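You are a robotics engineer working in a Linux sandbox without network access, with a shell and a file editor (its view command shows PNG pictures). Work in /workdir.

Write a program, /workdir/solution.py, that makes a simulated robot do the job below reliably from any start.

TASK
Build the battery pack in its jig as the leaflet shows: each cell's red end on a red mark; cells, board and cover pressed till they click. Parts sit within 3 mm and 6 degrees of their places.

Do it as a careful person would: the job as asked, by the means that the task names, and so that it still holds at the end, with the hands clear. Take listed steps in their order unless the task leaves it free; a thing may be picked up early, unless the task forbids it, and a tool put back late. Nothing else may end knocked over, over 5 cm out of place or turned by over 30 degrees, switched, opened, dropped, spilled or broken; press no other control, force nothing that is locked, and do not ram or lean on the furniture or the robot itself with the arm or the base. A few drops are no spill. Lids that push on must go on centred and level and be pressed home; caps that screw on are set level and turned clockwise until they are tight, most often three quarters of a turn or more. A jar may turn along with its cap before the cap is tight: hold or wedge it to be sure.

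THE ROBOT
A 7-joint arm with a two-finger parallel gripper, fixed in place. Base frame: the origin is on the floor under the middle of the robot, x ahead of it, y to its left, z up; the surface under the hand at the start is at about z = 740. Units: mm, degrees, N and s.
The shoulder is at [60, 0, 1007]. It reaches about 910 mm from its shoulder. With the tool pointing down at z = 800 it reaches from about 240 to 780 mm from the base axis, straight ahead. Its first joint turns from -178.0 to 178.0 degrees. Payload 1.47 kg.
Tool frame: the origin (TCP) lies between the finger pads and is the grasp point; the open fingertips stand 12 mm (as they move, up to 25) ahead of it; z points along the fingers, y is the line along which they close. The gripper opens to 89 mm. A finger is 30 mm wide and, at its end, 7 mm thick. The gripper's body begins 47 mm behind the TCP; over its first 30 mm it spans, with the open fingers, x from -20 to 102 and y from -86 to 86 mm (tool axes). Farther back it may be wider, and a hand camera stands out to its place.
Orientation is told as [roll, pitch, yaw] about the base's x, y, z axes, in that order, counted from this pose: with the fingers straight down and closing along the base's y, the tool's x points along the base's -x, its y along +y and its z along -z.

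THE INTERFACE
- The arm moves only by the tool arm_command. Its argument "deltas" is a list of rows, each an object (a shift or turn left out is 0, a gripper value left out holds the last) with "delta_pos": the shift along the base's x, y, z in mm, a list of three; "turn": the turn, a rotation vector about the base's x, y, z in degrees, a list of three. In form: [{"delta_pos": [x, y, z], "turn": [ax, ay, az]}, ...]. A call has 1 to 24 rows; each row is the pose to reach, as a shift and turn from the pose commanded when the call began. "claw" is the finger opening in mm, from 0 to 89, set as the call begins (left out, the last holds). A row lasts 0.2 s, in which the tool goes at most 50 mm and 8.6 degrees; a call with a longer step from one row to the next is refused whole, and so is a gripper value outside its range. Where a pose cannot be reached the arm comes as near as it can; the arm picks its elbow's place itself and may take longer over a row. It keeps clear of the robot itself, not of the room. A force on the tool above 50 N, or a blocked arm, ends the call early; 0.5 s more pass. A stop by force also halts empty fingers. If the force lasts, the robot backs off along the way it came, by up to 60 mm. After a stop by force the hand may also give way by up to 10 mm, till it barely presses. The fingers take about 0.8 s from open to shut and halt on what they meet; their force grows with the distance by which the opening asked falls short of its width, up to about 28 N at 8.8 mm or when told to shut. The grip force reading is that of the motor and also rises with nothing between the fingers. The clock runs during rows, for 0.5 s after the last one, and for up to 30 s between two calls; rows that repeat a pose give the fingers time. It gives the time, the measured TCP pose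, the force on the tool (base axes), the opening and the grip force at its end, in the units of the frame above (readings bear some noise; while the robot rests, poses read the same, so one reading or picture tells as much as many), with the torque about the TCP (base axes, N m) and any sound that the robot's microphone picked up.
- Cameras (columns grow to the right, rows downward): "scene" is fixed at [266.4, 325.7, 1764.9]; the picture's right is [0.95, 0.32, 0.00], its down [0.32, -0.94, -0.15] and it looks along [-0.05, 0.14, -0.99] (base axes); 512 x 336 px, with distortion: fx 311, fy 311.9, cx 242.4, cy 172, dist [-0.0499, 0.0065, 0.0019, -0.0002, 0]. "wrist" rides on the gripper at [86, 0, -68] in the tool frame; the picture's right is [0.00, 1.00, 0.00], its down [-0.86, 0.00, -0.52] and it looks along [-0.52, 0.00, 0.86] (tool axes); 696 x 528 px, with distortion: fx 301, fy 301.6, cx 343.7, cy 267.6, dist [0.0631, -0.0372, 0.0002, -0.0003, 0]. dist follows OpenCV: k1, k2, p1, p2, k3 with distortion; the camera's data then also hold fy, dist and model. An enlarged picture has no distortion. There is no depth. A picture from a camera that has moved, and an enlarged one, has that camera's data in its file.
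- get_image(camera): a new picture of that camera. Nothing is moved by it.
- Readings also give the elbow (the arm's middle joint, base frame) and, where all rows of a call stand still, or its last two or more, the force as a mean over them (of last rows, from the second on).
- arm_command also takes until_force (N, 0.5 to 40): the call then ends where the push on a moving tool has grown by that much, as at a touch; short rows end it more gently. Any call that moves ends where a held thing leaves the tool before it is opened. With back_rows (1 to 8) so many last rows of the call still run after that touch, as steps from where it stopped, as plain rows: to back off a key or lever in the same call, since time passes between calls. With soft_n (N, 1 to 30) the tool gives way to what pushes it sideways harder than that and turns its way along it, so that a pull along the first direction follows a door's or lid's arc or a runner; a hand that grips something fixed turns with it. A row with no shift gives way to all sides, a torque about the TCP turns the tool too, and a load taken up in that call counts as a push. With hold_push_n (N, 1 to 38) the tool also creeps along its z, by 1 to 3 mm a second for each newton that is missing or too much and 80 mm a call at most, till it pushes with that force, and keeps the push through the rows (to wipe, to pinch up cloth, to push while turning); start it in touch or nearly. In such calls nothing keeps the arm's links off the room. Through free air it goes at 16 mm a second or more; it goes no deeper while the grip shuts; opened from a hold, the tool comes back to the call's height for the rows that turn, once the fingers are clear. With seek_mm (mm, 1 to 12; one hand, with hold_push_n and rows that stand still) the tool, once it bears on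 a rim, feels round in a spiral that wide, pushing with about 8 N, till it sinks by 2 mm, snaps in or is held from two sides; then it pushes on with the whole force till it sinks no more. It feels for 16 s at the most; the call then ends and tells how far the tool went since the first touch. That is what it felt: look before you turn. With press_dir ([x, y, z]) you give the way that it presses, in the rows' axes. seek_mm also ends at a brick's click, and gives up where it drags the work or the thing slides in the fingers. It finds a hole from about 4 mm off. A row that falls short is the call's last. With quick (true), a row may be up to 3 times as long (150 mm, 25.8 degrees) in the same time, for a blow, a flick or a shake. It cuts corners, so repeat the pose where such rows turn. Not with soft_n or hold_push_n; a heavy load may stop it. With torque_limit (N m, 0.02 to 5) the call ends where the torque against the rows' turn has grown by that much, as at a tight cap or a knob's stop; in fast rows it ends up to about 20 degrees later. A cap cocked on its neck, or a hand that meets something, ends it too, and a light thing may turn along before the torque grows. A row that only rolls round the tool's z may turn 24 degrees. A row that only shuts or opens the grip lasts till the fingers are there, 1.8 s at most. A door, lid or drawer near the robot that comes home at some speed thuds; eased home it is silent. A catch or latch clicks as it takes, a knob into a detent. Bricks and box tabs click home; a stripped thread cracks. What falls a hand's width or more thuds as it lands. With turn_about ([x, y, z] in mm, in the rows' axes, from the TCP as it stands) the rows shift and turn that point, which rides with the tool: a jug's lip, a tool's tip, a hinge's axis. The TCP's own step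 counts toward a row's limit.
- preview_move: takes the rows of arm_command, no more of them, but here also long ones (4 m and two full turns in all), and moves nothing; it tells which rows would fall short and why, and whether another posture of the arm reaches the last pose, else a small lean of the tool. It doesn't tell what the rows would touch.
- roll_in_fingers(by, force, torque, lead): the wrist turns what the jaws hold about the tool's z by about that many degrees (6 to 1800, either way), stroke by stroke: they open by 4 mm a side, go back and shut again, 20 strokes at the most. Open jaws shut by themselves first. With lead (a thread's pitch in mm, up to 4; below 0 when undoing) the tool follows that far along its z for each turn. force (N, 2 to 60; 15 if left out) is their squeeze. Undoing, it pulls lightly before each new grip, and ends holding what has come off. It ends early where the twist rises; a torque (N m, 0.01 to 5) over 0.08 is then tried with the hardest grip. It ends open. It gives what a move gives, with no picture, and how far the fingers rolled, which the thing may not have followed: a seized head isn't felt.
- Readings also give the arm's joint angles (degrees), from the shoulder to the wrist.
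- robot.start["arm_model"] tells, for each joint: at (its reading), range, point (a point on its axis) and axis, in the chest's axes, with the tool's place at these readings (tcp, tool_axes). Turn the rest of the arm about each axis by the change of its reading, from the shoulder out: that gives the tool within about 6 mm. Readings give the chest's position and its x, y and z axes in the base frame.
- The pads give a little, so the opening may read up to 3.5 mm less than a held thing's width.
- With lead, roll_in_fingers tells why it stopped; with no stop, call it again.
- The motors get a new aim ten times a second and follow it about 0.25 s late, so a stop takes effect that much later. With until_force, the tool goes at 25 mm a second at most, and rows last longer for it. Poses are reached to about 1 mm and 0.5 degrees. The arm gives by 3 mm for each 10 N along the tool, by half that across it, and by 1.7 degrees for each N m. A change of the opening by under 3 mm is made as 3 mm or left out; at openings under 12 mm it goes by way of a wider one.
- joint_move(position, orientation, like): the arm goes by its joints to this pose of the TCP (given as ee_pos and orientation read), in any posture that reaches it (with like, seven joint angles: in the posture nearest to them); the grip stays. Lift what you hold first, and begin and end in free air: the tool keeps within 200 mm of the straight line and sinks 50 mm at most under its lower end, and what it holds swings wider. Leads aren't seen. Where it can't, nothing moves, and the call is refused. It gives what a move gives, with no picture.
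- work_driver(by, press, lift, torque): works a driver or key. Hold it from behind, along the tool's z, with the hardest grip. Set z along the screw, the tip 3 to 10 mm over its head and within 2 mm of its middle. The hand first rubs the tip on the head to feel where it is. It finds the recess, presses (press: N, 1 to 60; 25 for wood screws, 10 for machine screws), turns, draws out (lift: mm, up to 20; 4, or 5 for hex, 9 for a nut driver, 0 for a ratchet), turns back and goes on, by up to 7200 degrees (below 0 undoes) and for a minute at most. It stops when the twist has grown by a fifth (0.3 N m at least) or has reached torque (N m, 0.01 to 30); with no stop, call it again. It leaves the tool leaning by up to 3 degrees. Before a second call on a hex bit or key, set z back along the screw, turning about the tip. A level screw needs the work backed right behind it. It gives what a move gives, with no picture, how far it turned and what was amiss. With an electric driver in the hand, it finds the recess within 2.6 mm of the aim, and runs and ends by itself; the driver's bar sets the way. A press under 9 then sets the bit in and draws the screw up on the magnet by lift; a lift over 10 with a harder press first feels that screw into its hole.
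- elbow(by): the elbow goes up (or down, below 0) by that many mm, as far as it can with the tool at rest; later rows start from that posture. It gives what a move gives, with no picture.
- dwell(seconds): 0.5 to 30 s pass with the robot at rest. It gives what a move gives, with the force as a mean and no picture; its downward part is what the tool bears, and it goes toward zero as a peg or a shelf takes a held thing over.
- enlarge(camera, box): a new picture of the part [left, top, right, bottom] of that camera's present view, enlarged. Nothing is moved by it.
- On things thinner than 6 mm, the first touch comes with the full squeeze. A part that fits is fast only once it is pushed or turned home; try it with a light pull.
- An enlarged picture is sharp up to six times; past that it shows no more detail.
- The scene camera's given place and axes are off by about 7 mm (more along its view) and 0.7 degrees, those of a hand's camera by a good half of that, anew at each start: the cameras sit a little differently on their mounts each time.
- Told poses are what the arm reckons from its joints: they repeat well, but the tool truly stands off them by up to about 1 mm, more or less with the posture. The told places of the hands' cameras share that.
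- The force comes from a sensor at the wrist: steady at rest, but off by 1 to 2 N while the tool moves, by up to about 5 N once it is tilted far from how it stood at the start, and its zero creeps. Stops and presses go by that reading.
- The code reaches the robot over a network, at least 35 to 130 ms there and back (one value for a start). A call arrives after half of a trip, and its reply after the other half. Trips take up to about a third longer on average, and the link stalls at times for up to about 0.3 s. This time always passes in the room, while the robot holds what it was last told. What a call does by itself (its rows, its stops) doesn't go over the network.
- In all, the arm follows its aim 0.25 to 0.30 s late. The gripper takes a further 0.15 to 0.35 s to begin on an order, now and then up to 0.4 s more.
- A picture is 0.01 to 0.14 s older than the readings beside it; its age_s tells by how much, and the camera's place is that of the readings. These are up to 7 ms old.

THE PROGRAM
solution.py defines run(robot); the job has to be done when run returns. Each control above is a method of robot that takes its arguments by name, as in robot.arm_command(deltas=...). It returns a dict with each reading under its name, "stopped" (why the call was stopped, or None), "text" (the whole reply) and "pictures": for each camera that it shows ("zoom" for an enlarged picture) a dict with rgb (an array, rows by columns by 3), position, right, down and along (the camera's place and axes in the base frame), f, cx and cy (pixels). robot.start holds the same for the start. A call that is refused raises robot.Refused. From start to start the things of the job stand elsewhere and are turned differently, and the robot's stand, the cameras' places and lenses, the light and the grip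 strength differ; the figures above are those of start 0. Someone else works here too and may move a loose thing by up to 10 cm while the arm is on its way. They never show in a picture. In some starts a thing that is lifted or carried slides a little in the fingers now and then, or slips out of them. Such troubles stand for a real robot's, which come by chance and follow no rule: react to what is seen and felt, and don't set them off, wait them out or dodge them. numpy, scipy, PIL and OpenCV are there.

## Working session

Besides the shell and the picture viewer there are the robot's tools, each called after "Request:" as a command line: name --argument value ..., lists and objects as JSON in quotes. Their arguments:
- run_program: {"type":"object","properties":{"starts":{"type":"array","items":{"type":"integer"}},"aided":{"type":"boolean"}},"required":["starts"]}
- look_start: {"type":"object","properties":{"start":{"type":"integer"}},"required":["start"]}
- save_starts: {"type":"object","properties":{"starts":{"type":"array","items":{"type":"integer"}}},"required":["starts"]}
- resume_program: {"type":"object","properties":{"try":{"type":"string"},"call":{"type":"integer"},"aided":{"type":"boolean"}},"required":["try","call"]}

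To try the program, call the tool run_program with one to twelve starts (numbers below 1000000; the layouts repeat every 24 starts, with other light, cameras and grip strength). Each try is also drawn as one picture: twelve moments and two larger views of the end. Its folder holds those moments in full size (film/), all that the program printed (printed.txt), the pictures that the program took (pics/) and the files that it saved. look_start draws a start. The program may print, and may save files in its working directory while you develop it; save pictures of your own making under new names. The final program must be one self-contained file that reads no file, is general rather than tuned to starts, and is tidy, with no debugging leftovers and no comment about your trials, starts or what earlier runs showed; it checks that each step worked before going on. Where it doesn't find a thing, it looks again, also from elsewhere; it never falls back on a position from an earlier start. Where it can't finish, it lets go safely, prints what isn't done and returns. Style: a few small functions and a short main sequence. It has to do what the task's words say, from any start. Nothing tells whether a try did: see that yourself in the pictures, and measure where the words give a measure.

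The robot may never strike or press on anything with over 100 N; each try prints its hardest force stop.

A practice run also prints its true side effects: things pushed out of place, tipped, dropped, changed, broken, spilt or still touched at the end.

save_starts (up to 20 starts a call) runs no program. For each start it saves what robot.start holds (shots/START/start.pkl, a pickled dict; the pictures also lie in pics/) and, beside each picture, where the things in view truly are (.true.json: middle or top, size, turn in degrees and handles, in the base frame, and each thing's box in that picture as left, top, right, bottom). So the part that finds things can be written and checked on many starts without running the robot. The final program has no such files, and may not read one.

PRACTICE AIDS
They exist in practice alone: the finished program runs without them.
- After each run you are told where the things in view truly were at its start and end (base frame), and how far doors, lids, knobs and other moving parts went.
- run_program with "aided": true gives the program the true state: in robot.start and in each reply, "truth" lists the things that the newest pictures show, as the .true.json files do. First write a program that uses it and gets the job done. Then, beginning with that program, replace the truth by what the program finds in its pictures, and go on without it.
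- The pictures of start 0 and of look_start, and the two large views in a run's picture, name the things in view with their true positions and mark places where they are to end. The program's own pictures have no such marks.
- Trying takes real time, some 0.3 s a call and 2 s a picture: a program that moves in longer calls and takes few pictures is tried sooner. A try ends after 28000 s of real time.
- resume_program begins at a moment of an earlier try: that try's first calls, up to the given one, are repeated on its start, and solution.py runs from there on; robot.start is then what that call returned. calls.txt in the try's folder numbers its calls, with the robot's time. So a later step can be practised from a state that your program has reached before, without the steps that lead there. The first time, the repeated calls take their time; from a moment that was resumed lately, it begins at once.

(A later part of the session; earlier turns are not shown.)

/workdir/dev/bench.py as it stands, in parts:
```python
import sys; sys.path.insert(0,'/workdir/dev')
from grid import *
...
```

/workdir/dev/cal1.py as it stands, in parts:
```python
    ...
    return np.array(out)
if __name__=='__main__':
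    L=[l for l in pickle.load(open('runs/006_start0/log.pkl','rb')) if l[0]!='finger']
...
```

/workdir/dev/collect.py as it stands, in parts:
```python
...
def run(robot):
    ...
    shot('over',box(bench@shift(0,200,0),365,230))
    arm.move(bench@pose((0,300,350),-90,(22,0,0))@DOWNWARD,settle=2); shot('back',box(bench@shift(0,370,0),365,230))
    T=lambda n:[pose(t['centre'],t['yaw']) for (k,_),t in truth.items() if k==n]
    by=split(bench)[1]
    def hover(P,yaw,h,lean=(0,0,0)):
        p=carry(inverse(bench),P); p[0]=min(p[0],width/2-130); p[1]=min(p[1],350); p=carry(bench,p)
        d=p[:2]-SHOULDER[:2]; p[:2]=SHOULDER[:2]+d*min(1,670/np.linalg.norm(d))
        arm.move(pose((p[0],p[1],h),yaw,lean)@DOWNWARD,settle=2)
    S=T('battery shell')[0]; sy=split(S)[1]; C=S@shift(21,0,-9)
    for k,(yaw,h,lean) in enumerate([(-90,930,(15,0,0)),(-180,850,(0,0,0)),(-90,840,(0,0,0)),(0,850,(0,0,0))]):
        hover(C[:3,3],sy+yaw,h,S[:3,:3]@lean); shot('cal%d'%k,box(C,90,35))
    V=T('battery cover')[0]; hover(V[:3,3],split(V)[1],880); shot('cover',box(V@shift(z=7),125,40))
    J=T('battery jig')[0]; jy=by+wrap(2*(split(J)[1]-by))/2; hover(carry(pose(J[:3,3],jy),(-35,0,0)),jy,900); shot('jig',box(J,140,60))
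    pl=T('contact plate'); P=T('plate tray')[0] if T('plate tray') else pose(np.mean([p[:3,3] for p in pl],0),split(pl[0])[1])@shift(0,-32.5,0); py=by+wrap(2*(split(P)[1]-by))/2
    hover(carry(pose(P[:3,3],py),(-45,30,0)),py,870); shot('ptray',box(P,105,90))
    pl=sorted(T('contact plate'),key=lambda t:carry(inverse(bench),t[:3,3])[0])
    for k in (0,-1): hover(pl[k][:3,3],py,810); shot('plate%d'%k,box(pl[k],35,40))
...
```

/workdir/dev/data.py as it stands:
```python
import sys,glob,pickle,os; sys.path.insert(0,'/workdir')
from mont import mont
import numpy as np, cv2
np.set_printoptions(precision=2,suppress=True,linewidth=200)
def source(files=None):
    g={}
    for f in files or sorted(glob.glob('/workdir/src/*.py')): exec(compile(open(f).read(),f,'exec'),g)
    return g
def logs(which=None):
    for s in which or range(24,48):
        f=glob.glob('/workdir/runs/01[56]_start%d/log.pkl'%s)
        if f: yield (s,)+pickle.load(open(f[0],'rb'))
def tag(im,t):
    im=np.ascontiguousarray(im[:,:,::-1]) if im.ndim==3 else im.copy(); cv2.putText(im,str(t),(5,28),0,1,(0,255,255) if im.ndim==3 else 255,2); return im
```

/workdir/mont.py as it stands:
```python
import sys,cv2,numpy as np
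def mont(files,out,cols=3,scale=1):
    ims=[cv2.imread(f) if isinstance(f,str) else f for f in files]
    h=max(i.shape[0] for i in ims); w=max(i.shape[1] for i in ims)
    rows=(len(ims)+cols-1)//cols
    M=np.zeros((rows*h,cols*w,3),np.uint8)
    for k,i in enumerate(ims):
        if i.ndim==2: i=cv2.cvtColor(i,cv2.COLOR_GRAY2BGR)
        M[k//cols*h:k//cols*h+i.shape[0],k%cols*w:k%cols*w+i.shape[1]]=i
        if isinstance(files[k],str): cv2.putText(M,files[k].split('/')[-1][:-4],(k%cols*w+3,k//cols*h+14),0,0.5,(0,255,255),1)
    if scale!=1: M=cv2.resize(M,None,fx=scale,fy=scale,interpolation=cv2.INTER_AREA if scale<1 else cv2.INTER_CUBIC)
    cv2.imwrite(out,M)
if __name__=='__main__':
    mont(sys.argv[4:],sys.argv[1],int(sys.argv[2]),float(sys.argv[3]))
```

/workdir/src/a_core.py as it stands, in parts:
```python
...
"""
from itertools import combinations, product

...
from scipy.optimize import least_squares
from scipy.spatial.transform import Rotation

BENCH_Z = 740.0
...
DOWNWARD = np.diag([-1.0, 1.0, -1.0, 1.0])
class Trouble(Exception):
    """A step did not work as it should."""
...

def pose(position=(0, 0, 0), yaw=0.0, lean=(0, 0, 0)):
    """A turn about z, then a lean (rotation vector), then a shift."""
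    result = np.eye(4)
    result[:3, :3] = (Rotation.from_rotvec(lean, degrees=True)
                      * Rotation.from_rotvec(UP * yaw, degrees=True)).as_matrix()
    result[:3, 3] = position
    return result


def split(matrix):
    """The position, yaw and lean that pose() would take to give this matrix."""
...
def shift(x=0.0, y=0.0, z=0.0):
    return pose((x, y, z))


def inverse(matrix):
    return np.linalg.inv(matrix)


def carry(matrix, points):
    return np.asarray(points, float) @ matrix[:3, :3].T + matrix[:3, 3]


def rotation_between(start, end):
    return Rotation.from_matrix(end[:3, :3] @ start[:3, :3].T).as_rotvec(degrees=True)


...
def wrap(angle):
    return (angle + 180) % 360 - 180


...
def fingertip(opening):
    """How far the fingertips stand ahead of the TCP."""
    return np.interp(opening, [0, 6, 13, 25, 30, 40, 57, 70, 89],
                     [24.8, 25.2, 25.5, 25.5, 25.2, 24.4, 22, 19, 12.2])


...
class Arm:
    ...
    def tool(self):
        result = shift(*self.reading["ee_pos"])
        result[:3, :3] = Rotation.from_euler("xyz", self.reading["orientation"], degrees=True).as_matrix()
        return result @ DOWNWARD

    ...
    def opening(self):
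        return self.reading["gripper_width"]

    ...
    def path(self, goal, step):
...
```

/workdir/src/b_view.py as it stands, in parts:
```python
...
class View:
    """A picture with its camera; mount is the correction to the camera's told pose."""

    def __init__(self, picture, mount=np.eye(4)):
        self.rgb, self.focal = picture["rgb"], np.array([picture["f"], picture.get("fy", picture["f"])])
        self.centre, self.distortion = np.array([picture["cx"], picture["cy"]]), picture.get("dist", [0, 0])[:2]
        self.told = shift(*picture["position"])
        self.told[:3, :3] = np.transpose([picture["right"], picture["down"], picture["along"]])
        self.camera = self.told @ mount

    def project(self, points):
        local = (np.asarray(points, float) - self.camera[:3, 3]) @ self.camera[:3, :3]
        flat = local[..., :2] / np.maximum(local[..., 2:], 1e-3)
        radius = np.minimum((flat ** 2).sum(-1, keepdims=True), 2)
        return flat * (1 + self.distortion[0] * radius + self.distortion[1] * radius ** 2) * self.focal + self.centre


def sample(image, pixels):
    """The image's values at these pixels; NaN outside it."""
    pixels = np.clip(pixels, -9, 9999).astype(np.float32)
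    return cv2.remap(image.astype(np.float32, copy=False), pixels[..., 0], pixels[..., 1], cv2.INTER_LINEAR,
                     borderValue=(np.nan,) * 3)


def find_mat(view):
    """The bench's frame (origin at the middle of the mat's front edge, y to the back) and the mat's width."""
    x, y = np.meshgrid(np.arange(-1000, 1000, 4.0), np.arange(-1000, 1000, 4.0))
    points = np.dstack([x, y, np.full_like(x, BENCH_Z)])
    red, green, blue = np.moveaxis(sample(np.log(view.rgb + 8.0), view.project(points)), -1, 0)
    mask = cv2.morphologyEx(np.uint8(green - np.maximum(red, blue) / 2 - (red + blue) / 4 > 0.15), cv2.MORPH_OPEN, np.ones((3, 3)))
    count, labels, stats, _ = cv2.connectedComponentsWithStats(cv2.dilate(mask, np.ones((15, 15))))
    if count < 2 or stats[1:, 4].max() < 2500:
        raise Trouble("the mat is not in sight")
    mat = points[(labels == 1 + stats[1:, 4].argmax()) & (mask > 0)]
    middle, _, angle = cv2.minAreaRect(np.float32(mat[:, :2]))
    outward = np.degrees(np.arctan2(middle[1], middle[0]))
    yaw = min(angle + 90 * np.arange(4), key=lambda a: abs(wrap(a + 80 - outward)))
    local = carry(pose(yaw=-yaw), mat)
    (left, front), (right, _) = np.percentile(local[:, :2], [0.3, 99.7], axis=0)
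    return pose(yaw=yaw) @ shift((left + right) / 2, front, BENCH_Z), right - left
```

View /workdir/pics/a.png

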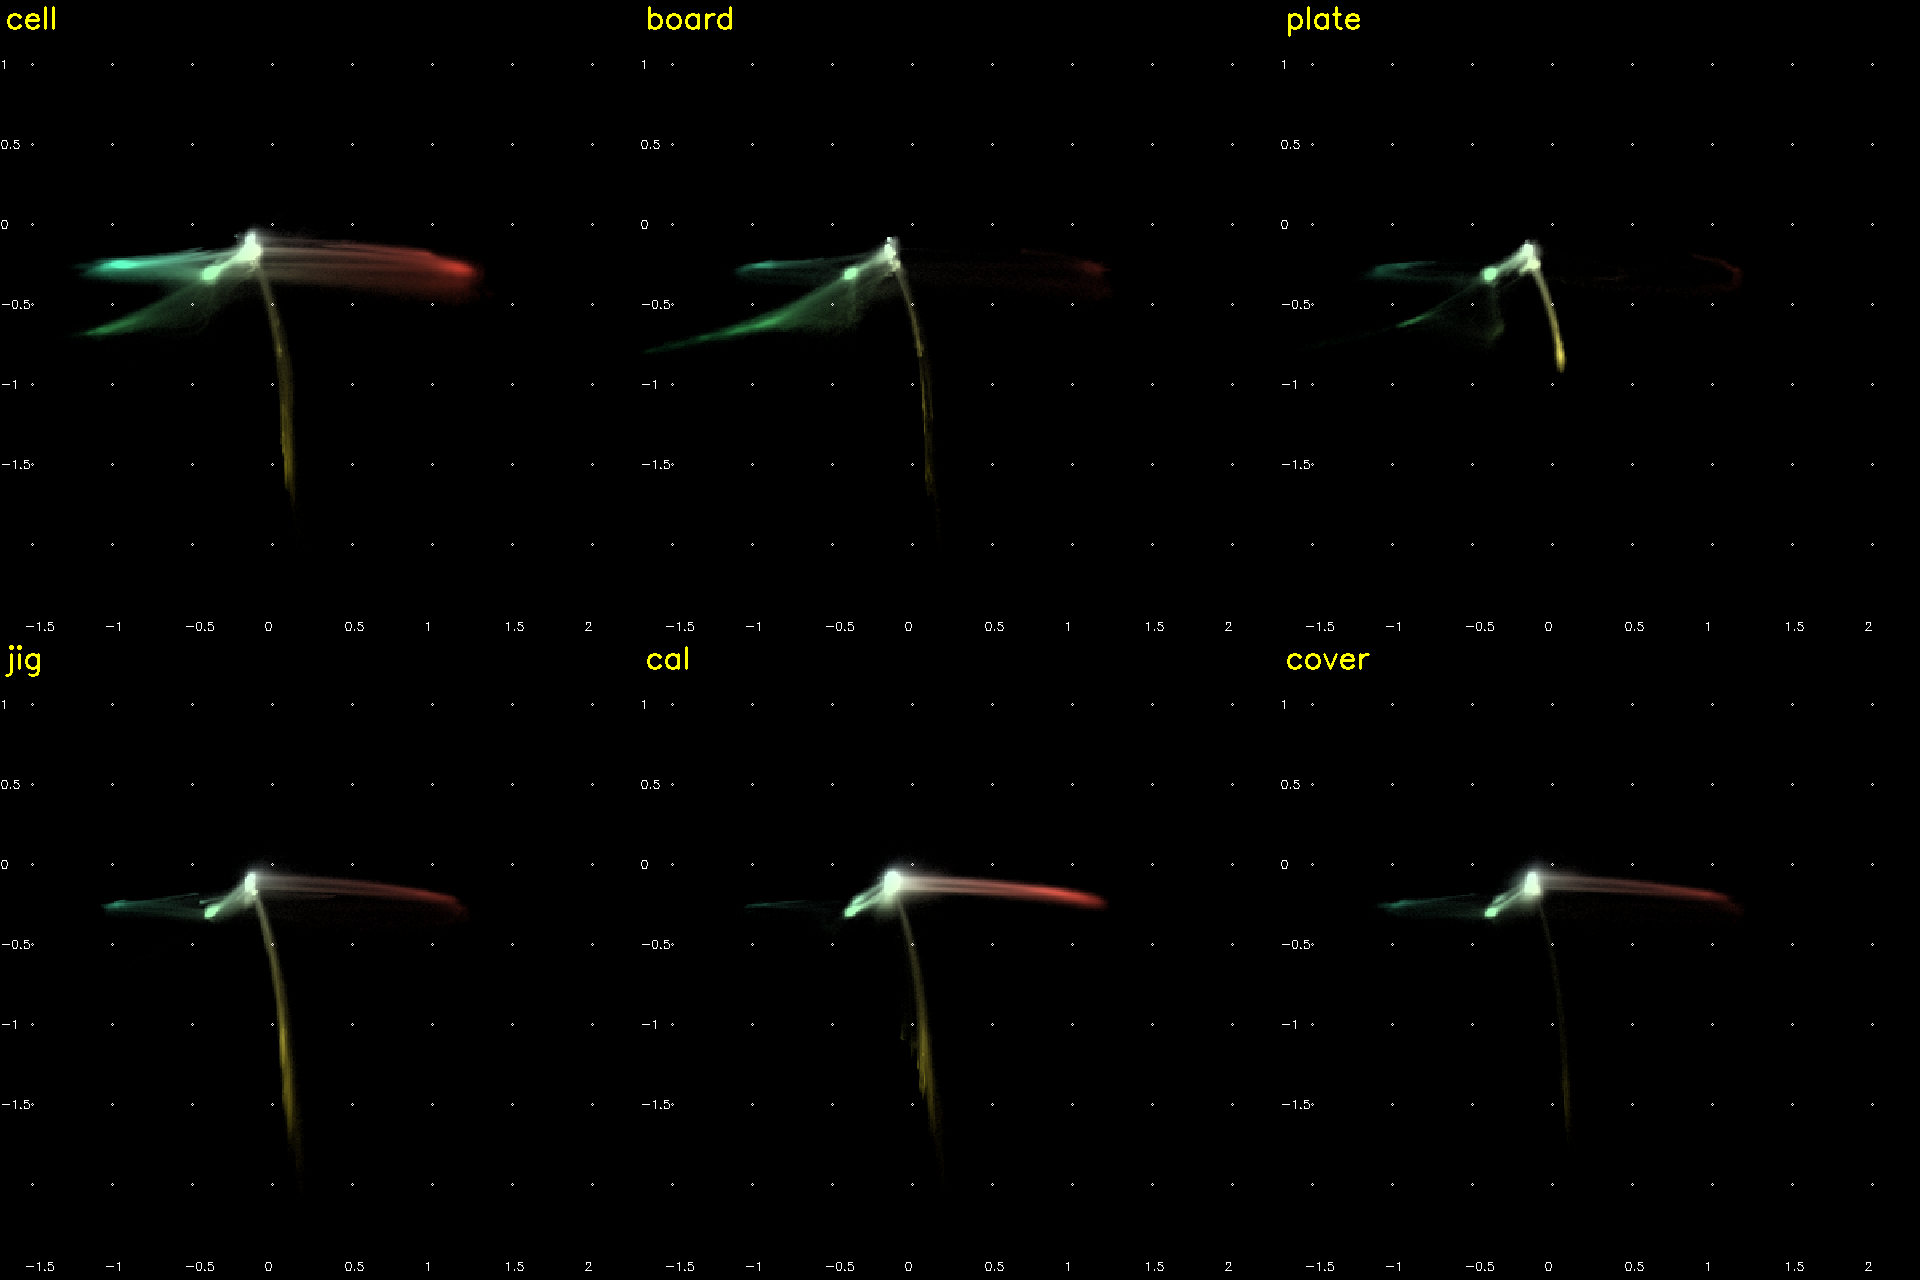

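```bash
cd /workdir; python3 - <<'EOF'
s=open('src/a_core.py').read()
s=s.replace("from itertools import combinations, product","from itertools import product").replace("from scipy.spatial.transform","from scipy.spatial import ConvexHull\nfrom scipy.spatial.transform")
open('src/a_core.py','w').write(s)
EOF
cat > src/b_models.py <<'EOF'
# ---------------------------------------------------------------- what things look like

# Ranges of log(red / green), log(blue / green) and log brightness, once the mat reads MAT.
MAT = np.log([76.0, 100.0, 86.0])
COLOURS = {
    "red": ((0.6, 9), (-0.7, 9), (-9, 9)),
    "teal": ((-9, -0.48), (-0.3, 9), (-9, 9)),
    "green": ((-9, -0.45), (-9, -0.3), (-9, 9)),
    "gold": ((-0.12, 0.6), (-9, -0.38), (-9, 9)),
    "grey": ((-0.13, 0.3), (-0.3, 0.3), (-0.45, 9)),
    "white": ((-0.13, 0.3), (-0.3, 0.3), (0.1, 9)),
    "dark": ((-0.4, 0.4), (-0.3, 0.4), (-9, -0.35)),
    "mat": ((-0.5, -0.14), (-0.35, 0.1), (-9, 9)),
}


def box(colour, x, y, z):
    """A convex body is a colour (None if it only stands in the way) and its corners."""
    return colour, np.array(list(product(x, y, z)), float)


def rod(colour, x, radius, y=0.0, z=0.0):
    angles = np.radians(np.arange(5, 360, 10))
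    return colour, np.array([(end, y + radius * np.cos(a), z + radius * np.sin(a)) for end in x for a in angles])


def span(middle, half):
    return middle - half, middle + half


def tray(length, width):
    """A grey floor with a rim; the origin is on the bench."""
    x, y = length / 2, width / 2
    return ([box("grey", (-x, x), (-y, y), (0, 7))],
            [box(None, (-x, x), (-y, y), (0, 4))]
            + [box(None, (-x, x), (side * y, side * (y - 3.5)), (0, 7)) for side in SIDES]
            + [box(None, (side * x, side * (x - 3.5)), (-y, y), (0, 7)) for side in SIDES])


class Model:
    """The bodies that a thing is seen by, those that the hand has to avoid, and its usual height."""

    def __init__(self, name, look, bulk, height):
        self.name, self.look, self.bulk, self.height = name, look, bulk, height
        self.faces = [ConvexHull(corners).equations if np.ptp(corners, axis=0).min() > 0.5 else None
                      for _, corners in look]
        self.corners = np.vstack([corners for _, corners in look])


SIDES = (-1, 1)
SLOTS = (-103.5, -34.5, 34.5, 103.5)
BAYS = [(x, y) for y in (16.5, -16.5) for x in (-69, 0, 69)]
SOCKETS = [(x, 32.5) for x in (-63, -21, 21, 63)]

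BRACKETS = [box("gold", (i * x, i * 120.2), (j * y, j * 36.2), (0, 7))
            for i in SIDES for j in SIDES for x, y in ((113.2, 13), (97, 29.2))]
JIG = Model("jig", BRACKETS, BRACKETS + [box(None, (-132, 132), (-46, 46), (-12, 0))], 12)

MARKS = [box("red", span(x + 20.85, 7.2), span(y, 6.25), (2.6,)) for x, y in BAYS]
PLUSES = [box("white", span(x + 20.85, i), span(y, j), (2.6,)) for x, y in BAYS for i, j in ((4, 1.1), (1.1, 4))]
WALLS = box("dark", (-112.5, 112.5), (-28.5, 28.5), (0, 11))
PINS = [box(None, span(side * 42, 2.5), (-2.5, 2.5), (0, 24)) for side in SIDES]
SHELL = Model("shell", MARKS + [WALLS], [WALLS] + PINS, 4)
PRINT = Model("marks", MARKS + PLUSES, [], 4)

DISCS = [rod("gold", (-1.1, 1.1), 4.5, side * 16.5, 8.8) for side in SIDES]
SHEET = box(None, (-1, 1), (-25.7, 25.7), (0, 17))
PLATE = Model("contact plate", DISCS + [SHEET], [SHEET], 4)

CAN = [rod("teal", (-32.5, 22.5), 9.1), rod("red", (22.5, 32.5), 9.1)]
CELL = Model("cell", CAN, CAN, 11)

STRIP = box("green", (-65, 65), (-6.5, 6.5), (0, 1.6))
CONNECTOR = box("grey", (-1, 29), (-6.3, 6.3), (1.6, 13))
CHIPS = [box("dark", span(x, 3.5), (-3, 3), (1.6, 2.6)) for x in (-56.5, -28.5, -16.5, 55)]
CONTACTS = [box("dark", span(14 + 3.5 * k, 0.5), (-4, 4), (13,)) for k in range(-3, 4)]
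BOARD = Model("board", [STRIP, CONNECTOR] + CHIPS + CONTACTS, [STRIP, CONNECTOR], 3)

LID = box("dark", (-112.5, 112.5), (-28.5, 28.5), (0, 15))
COVER = Model("cover", [LID, box("white", (-100.5, -16), (-20, 20), (15,))], [LID], 4)

SHELL_TRAY = Model("shell tray", *tray(250, 176), 0)
CELL_TRAY = Model("cell tray", *tray(216, 176), 0)
CELL_TRAY.bulk += [box(None, span(x + i * 24, 2), span(y + j * 11, 1.5), (0, 14))
                   for x in (-50, 50) for y in (-52, 0, 52) for i in SIDES for j in SIDES]
PLATE_TRAY = Model("plate tray", *tray(170, 146), 0)
PLATE_TRAY.bulk += [box(None, span(x, 4), span(y, 29), (0, 10)) for x, y in SOCKETS]
PLATE_TRAY.bulk += [box(None, span(side * 22, 6), span(-41, 6), (0, 12)) for side in SIDES]
LEAFLET = Model("leaflet", [box("grey", (-210, 210), (0, 40), (0,))], [], 0)


def hand(opening):
    """The fingers and the gripper's body in the tool's frame, as boxes."""
    inner, tip = opening / 2, fingertip(opening)
    return [box(None, (-x, x), (side * inner, side * (inner + thick)), (tip - back, tip - ahead))
            for side in SIDES for x, thick, ahead, back in ((15, 7, 0, 12), (15, 10, 12, 22), (16, 22, 22, 45),
                                                            (18, 42, 45, 75))]


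EOF
cat > src/c_view.py <<'EOF'
# ---------------------------------------------------------------- seeing

class View:
    """A picture with its camera; mount is the correction to the camera's told pose."""

    def __init__(self, picture, mount=np.eye(4), mat=MAT, cover=()):
        self.rgb = cv2.GaussianBlur(np.float32(picture["rgb"]), (0, 0), 0.9)
        self.focal, self.centre = picture["f"], np.array([picture["cx"], picture["cy"]])
        self.distortion = picture.get("dist", [0, 0])[:2]
        self.told = shift(*picture["position"])
        self.told[:3, :3] = np.transpose([picture["right"], picture["down"], picture["along"]])
        self.camera, self.mat, self.maps = self.told @ mount, mat, {}
        self.hidden = np.zeros(self.rgb.shape[:2], np.uint8)
        for corners in cover:
            cv2.fillConvexPoly(self.hidden, cv2.convexHull(np.int32(self.project(corners))), 1)

    def project(self, points):
        local = (np.asarray(points, float) - self.camera[:3, 3]) @ self.camera[:3, :3]
        flat = local[..., :2] / np.maximum(local[..., 2:], 1)
        radius = np.minimum((flat ** 2).sum(-1, keepdims=True), 2)
        return flat * (1 + self.distortion[0] * radius + self.distortion[1] * radius ** 2) * self.focal + self.centre

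    def colour(self, name):
        """How well each pixel has this colour, from 0 to 1; NaN where the hand is in the way."""
        if name not in self.maps:
            red, green, blue = np.moveaxis(np.log(self.rgb + 4) - self.mat + MAT, -1, 0)
            values = red - green, blue - green, (red + green + blue) / 3 - MAT.mean()
            inside = np.min([np.minimum(v - low, high - v) for v, (low, high) in zip(values, COLOURS[name])], axis=0)
            self.maps[name] = np.float32(np.where(self.hidden, np.nan, np.clip(inside / 0.12 + 0.5, 0, 1)))
        return self.maps[name]

    def mat_pixels(self):
        red, green, blue = np.moveaxis(np.log(cv2.blur(self.rgb, (3, 3)) + 8), -1, 0)
        greenness = green - (red + blue) / 2
        return (greenness > np.percentile(greenness, 25) + 0.11) & (green - red > 0.03) & (green > 3.6)


def sample(image, pixels):
    """The image's values at these pixels; NaN outside it."""
    pixels = np.float32(np.clip(pixels, -9, 9999))
    return cv2.remap(np.float32(image), pixels[..., 0], pixels[..., 1], cv2.INTER_LINEAR, borderValue=(np.nan,) * 3)


def ground(frame, size, step, height=0.0):
    """A grid of points round the frame's origin."""
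    x, y = np.meshgrid(*(np.arange(-(half // step), half // step + 1) * step for half in size))
    return carry(frame, np.dstack([x, y, np.full(x.shape, float(height))]))


def find_mat(view):
    """The bench's frame (origin at the mat's front right corner, y to the back) and the mat's width."""
    points = ground(shift(z=BENCH_Z), (1000, 1000), 3)
    mask = cv2.morphologyEx(np.uint8(sample(view.mat_pixels(), view.project(points)) > 0.5), cv2.MORPH_OPEN,
                            np.ones((3, 3)))
    count, labels, stats, _ = cv2.connectedComponentsWithStats(cv2.dilate(mask, np.ones((19, 19))))
    if count < 2 or stats[1:, 4].max() < 5000:
        raise Trouble("the mat is not in sight")
    mat = points[(labels == 1 + stats[1:, 4].argmax()) & (mask > 0)]
    middle, _, angle = cv2.minAreaRect(np.float32(mat[:, :2]))
    outward = np.degrees(np.arctan2(middle[1], middle[0]))
    yaw = min(angle + 90 * np.arange(4), key=lambda a: abs(wrap(a + 80 - outward)))
    (left, front), (right, _) = np.percentile(carry(pose(yaw=-yaw), mat)[:, :2], [0.3, 99.7], axis=0)
    return pose(yaw=yaw) @ shift(right, front, BENCH_Z), right - left


def stencil(bodies, yaw, step, radius):
    """Weights that add up what lies in the bodies' footprints and take off what lies just around them."""
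    inside = np.zeros((2 * radius + 1,) * 2, np.uint8)
    for corners in bodies:
        outline = cv2.convexHull(np.int32((carry(pose(yaw=yaw), corners)[:, :2] / step + radius) * 16))
        cv2.fillConvexPoly(inside, outline, 1, shift=4)
    ring = cv2.dilate(inside, np.ones((5, 5))) - inside
    inside -= cv2.erode(inside, np.ones((9, 9)), borderValue=0)
    return np.float32(inside / inside.sum() - ring / ring.sum())


def search(views, model, frame, size, yaws=None, step=2.0):
    """Level poses of the model within size of the frame's origin with their scores (up to 1), best first."""
    radius = int(np.linalg.norm(model.corners[:, :2], axis=1).max() / step) + 4
    padded = [half + radius * step for half in size]
    layers = []
    for colour in {colour for colour, corners in model.look if colour}:
        bodies = [corners for name, corners in model.look if name == colour and np.ptp(corners[:, :2], axis=0).min() > 2]
        if bodies:
            points = ground(frame, padded, step, (bodies[0][:, 2].mean() + bodies[0][:, 2].max()) / 2)
            seen = np.ma.masked_invalid([sample(view.colour(colour), view.project(points)) for view in views])
            layers.append((bodies, np.float32(seen.mean(axis=0).filled(0))))
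    low, high = yaws or (-180, 180)
    angles = np.linspace(low, high, int((high - low) * radius / 100) + 2)
    best = best_yaw = -9
    for yaw in angles:
        score = np.mean([cv2.matchTemplate(image, stencil(bodies, yaw, step, radius), cv2.TM_CCORR)
                         for bodies, image in layers], axis=0)
        best, best_yaw = np.maximum(best, score), np.where(score > best, yaw, best_yaw)
    rows, columns = np.nonzero((best == cv2.dilate(np.float32(best), np.ones((9, 9)))) & (best > 0.15))
    centre = (np.array(best.shape) - 1) / 2
    found = [(best[i, j], frame @ pose(((j - centre[1]) * step, (i - centre[0]) * step, 0), best_yaw[i, j]))
             for i, j in zip(rows, columns)]
    return sorted(found, key=lambda item: -item[0])[:30]


def blocked(points, eye, faces):
    """Which points the convex body with these faces hides from the eye."""
    gap, rate = points @ faces[:, :3].T + faces[:, 3] + 0.05, (eye - points) @ faces[:, :3].T
    with np.errstate(divide="ignore", invalid="ignore"):
        at = -gap / rate
    return np.where(rate < 0, at, 0).max(axis=1).clip(0) < np.where(rate >= 0, at, 1).min(axis=1)


def outline(view, model, where):
    """Points of the model on the outlines of its bodies, their outward normals in the picture, and their colours."""
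    points, normals, colours = [], [], []
    for colour, corners in model.look:
        if colour:
            pixels = view.project(carry(where, corners))
            order = cv2.convexHull(np.float32(pixels), returnPoints=False)[:, 0]
            for i, j in zip(order, np.roll(order, -1)):
                length = np.linalg.norm(corners[j] - corners[i])
                count = int(np.clip(length / 1.5, 1, 20 + length / 8))
                along = pixels[j] - pixels[i]
                points += [corners[i] + (corners[j] - corners[i]) * (k + 0.5) / count for k in range(count)]
                normals += [np.array([along[1], -along[0]]) / max(np.linalg.norm(along), 1e-9)] * count
                colours += [colour] * count
    points, eye = np.array(points), carry(inverse(where), view.camera[:3, 3])
    seen = np.ones(len(points), bool)
    for (_, corners), faces in zip(model.look, model.faces):
        if faces is not None and corners is not WALLS[1]:
            seen &= ~blocked(points, eye, faces)
    return points[seen], np.array(normals)[seen], np.array(colours)[seen]


def edges(view, model, where, reach):
    """For each outline point in sight: the point, its normal, the edge found within reach (NaN if none), mm a pixel."""
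    points, normals, colours = outline(view, model, where)
    placed = carry(where, points)
    scale = (placed - view.camera[:3, 3]) @ view.camera[:3, 2] / view.focal
    pixels, half = view.project(placed), int(max(reach / np.median(np.abs(scale)), 2)) + 3
    track = pixels[:, None] + np.arange(-half, half + 1)[:, None] * normals[:, None]
    own = np.zeros(track.shape[:2])
    for colour in set(colours):
        own[colours == colour] = sample(view.colour(colour), track[colours == colour])
    rgb = sample(view.rgb, track)
    slope = np.nan_to_num(np.linalg.norm(rgb[:, 2:] - rgb[:, :-2], axis=2))
    change = np.nan_to_num(np.maximum(own[:, :-6], own[:, 1:-5]) - np.minimum(own[:, 6:], own[:, 5:-1]))
    peak = (slope[:, 2:-2] >= slope[:, 1:-3]) & (slope[:, 2:-2] >= slope[:, 3:-1])
    score = slope[:, 2:-2] * change * (change > 0.3) * peak * (1 - 0.5 * np.linspace(-1, 1, change.shape[1]) ** 2)
    best, each = score.argmax(axis=1), np.arange(len(points))
    before, at, after = (slope[each, best + k] for k in (1, 2, 3))
    offset = best + 3 - half + 0.5 * (after - before) / np.maximum(2 * at - before - after, 1e-6)
    found = np.where(score[each, best, None] > 2, pixels + offset[:, None] * normals, np.nan)
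    seen = ~np.isnan(own[:, half - 3] + own[:, half + 3])
    return points[seen], normals[seen], found[seen], scale[seen]


def nudge(values):
    """A small change of pose: a shift and a rotation vector."""
    return pose(values[:3], lean=values[3:6])


def fit(views, model, guess, freedom, reaches=(4, 2, 1, 0.7)):
    """The pose that lays the model's outlines on the edges seen, and the share of its outlines that were found.

    freedom tells how far the thing may be from the guess along and about its own axes.
    """
    values, freedom, misses = np.zeros(6), np.array(freedom, float), np.zeros(0)
    for reach in reaches:
        matches = [(view, *edges(view, model, guess @ nudge(values), reach)) for view in views]

        def offsets(trial):
            where = guess @ nudge(trial)
            return np.concatenate([((view.project(carry(where, points)) - found) * normals).sum(1)
                                   / np.maximum(1, 0.2 / scale) for view, points, normals, found, scale in matches])

        if np.isfinite(offsets(values)).sum() < 12:
            return guess, 0.0
        for _ in range(6):
            misses = offsets(values)
            good = np.isfinite(misses)
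            slopes = np.transpose([(offsets(values + 0.01 * unit) - misses)[good] / 0.01 for unit in np.eye(6)])
            weights = 0.15 / (1 + (misses[good] / (1.2 * reach)) ** 2) ** 2
            values = values - np.linalg.solve(slopes.T * weights @ slopes + np.diag(freedom ** -2),
                                              slopes.T * weights @ misses[good] + values / freedom ** 2)
    return guess @ nudge(values), np.sum(np.abs(misses) < 2) / max(len(misses), 40)


def calibrate(sightings, guess):
    """The correction to the camera's mount that makes the views agree on the shell, its pose, and the misfit."""
    spots = np.array([corners.mean(axis=0) for _, corners in MARKS])
    in_camera = [carry(inverse(view.camera) @ where, spots) for view, where in sightings]

    def misses(values):
        placed = carry(guess @ pose(values[6:9], values[9]), spots)
        errors = []
        for (view, _), seen in zip(sightings, in_camera):
            local = carry(inverse(view.told @ nudge(values)), placed)
            errors.append((local[:, :2] / local[:, 2:] * seen[:, 2:] - seen[:, :2]).ravel())
        return np.concatenate(errors + [values[:6] * [0.03, 0.03, 0.03, 0.2, 0.2, 0.2], [values[8] * 0.5]])

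    result = least_squares(misses, np.zeros(10), loss="soft_l1", f_scale=0.3)
    return nudge(result.x), guess @ pose(result.x[6:9], result.x[9]), np.sqrt(np.mean(result.fun[:-7] ** 2))


EOF
rm src/b_view.py
cat > dev/t_cal.py <<'EOF'
import sys,time; sys.path.insert(0,'/workdir/dev')
from data import *
globals().update(source())
def toolof(r):
    T=shift(*r['ee_pos']); T[:3,:3]=Rotation.from_euler('xyz',r['orientation'],degrees=True).as_matrix(); return T@DOWNWARD
def mk(e,mount=np.eye(4),mat=MAT):
    T=toolof(e[1]); return View(e[0],mount,mat,[carry(T,c) for _,c in hand(e[1]['gripper_width'])])
def matof(L):
    v=View(L['over'][0]); return np.median(np.log(v.rgb+4)[v.mat_pixels()],axis=0)
def draw(v,items,reach=1):
    im=np.clip(v.rgb*1.3,0,255).astype(np.uint8); im[v.hidden>0]//=2; im[v.hidden>0,2]+=50
    for model,where in items:
        P,n,f,sc=edges(v,model,where,reach); px=v.project(carry(where,P))
        for p,q in zip(px,f):
            ok=np.isfinite(q).all() and np.linalg.norm(p-q)<2
            cv2.circle(im,tuple(np.int32(p*16)),14,(255,255,0) if ok else (255,0,255),-1,16,4)
    return im
def tr(T,name,dz=0): return [pose(np.array(t['centre'])+[0,0,dz],t['yaw']) for t in T if t['name']==name]
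def err(a,b): d=inverse(b)@a; p,y,l=split(d); return np.r_[p,l[:2],y]
if __name__=='__main__':
    out={};ims=[]
    for s,L,T,b,w in logs():
        t0=time.time(); mat=matof(L); ov=[mk(L[k],mat=mat) for k in('over','back')]
        bench,width=find_mat(View(L['wide'][0]))
        f=search(ov,SHELL,bench@shift(-width/2,240,4),(width/2,260),step=3); t1=time.time()
        S=f[0][1]; sights=[];q=[]
        for k in range(4):
            v=mk(L['cal%d'%k],mat=mat); g=search([v],PRINT,S,(16,16),(-3,3),1.0)[0][1]
            wh,sh=fit([v],PRINT,g,(5,5,5,1,1,2)); sights.append((v,wh)); q.append(sh)
        mount,S2,rms=calibrate(sights,S); out[s]=(mat,mount,S2,bench,width)
        print(s,'%.2f %.2f'%(f[0][0],f[1][0]),np.array(q),'rms %.2f'%rms,np.r_[mount[:3,3],rotation_between(np.eye(4),mount)],'err',err(S2,tr(T,'battery shell',-12)[0])[[0,1,2,5]],'w %.0f yaw %.1f t %.1f %.1f'%(width,split(bench)[1],t1-t0,time.time()-t1))
        if s in(24,35): ims+=[tag(draw(v,[(PRINT,wh)]),s) for v,wh in sights[1:]]
    pickle.dump(out,open('/workdir/dev/cal.pkl','wb')); mont(ims,'/workdir/pics/a.png',3,0.95)
EOF
python3 dev/t_cal.py
```

```text
24 0.46 0.33 [0.93 0.93 0.9  0.93] rms 0.09 [-0.55  3.3   2.8  -0.1  -0.41  0.24] err [-0.39 -0.02  0.06 -0.5 ] w 669 yaw -0.0 t 0.6 0.6
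25 0.36 0.29 [0.93 0.93 0.9  0.93] rms 0.03 [-0.85 -1.   -4.65  0.02  0.42 -0.3 ] err [ 0.22  1.14  0.   -0.46] w 663 yaw -90.0 t 0.7 0.5
26 0.35 0.28 [0.93 0.93 0.89 0.93] rms 0.06 [ 1.6   0.39  2.01 -0.06 -0.65 -0.13] err [0.85 0.53 0.23 0.22] w 669 yaw -0.0 t 0.6 0.5
27 0.37 0.35 [0.93 0.93 0.89 0.93] rms 0.09 [-3.66 -0.8  -2.56 -0.15  0.2   0.03] err [ 0.52 -1.66 -0.06 -0.23] w 663 yaw -0.0 t 0.7 0.5
29 0.30 0.26 [0.93 0.93 0.89 0.93] rms 0.07 [-3.65 -3.09 -2.07 -0.22  0.38  0.24] err [ 0.12  0.16  0.37 -0.01] w 666 yaw -0.0 t 0.7 0.5
30 0.41 0.30 [0.93 0.93 0.89 0.93] rms 0.06 [ 0.39  2.35 -2.42  0.51 -0.41  0.09] err [-0.42  0.33 -0.05 -0.51] w 664 yaw 0.3 t 0.6 0.5Traceback (most recent call last):
  File "/workdir/dev/t_cal.py", line 28, in <module>
    v=mk(L['cal%d'%k],mat=mat); g=search([v],PRINT,S,(16,16),(-3,3),1.0)[0][1]
                                  ~~~~~~~~~~~~~~~~~~~~~~~~~~~~~~~~~~~~~~^^^
IndexError: list index out of range
```

View /workdir/pics/a.png

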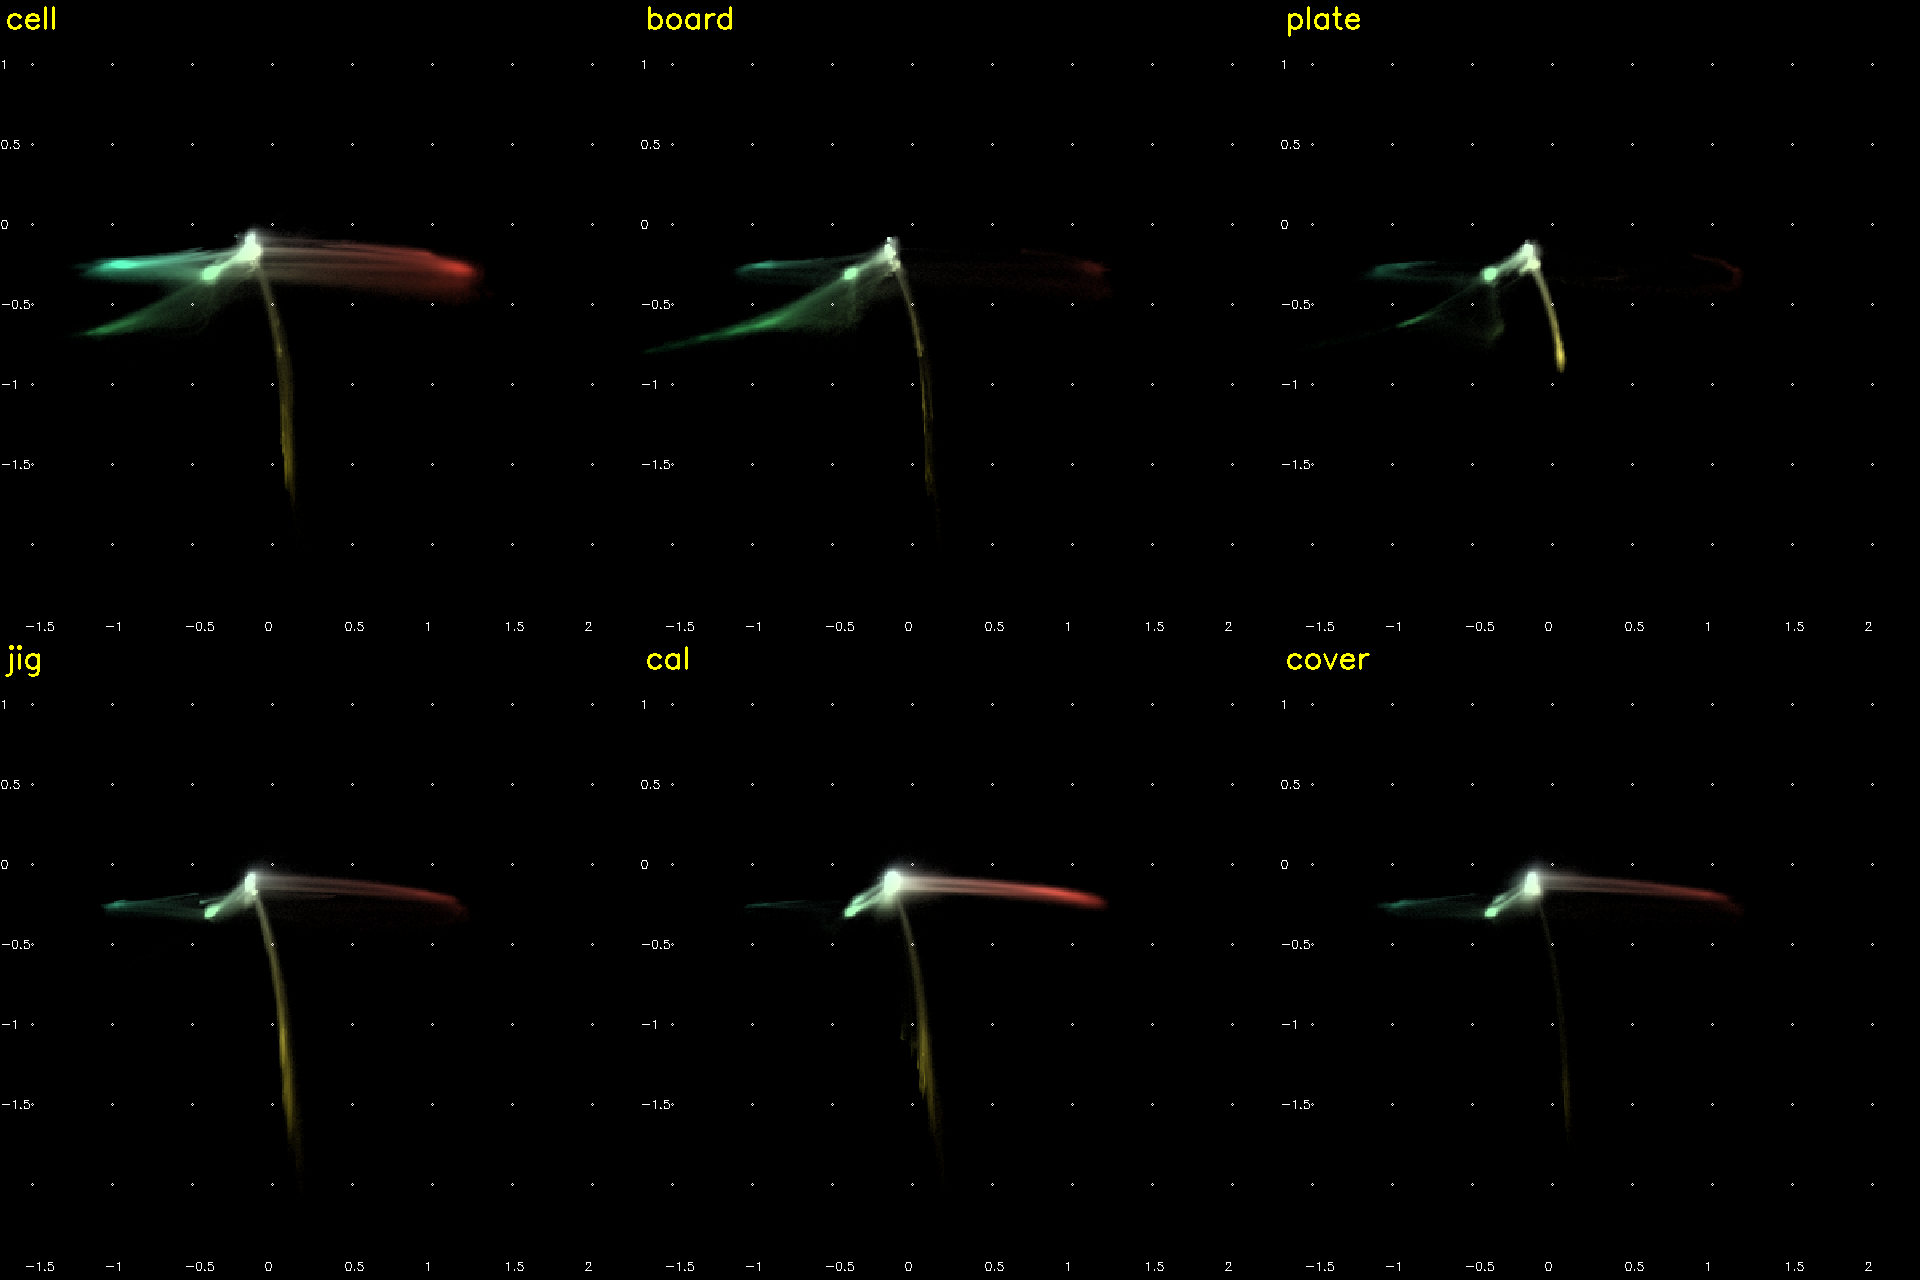

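```bash
cd /workdir; cat > dev/t_cls.py <<'EOF'
from t_cal import *
PAL=dict(mat=(40,70,40),grey=(130,130,130),white=(255,255,255),dark=(60,0,120),teal=(0,230,230),green=(0,255,0),gold=(255,220,0),red=(255,0,0))
def cls(v):
    im=np.zeros_like(v.rgb)
    for k,c in PAL.items():
        a=np.nan_to_num(v.colour(k))[...,None]; im=im*(1-a)+a*np.array(c)
    return im.astype(np.uint8)
if __name__=='__main__':
    ims=[]
    for s,L,T,b,w in logs([29,31,42]):
        v=mk(L['over'],mat=matof(L)); ims+=[tag(L['over'][0]['rgb'],s),tag(cls(v),s)]
    mont(ims[::2]+ims[1::2],'/workdir/pics/a.png',3,0.95)
EOF
python3 dev/t_cls.py
```

```text
(no output)
```

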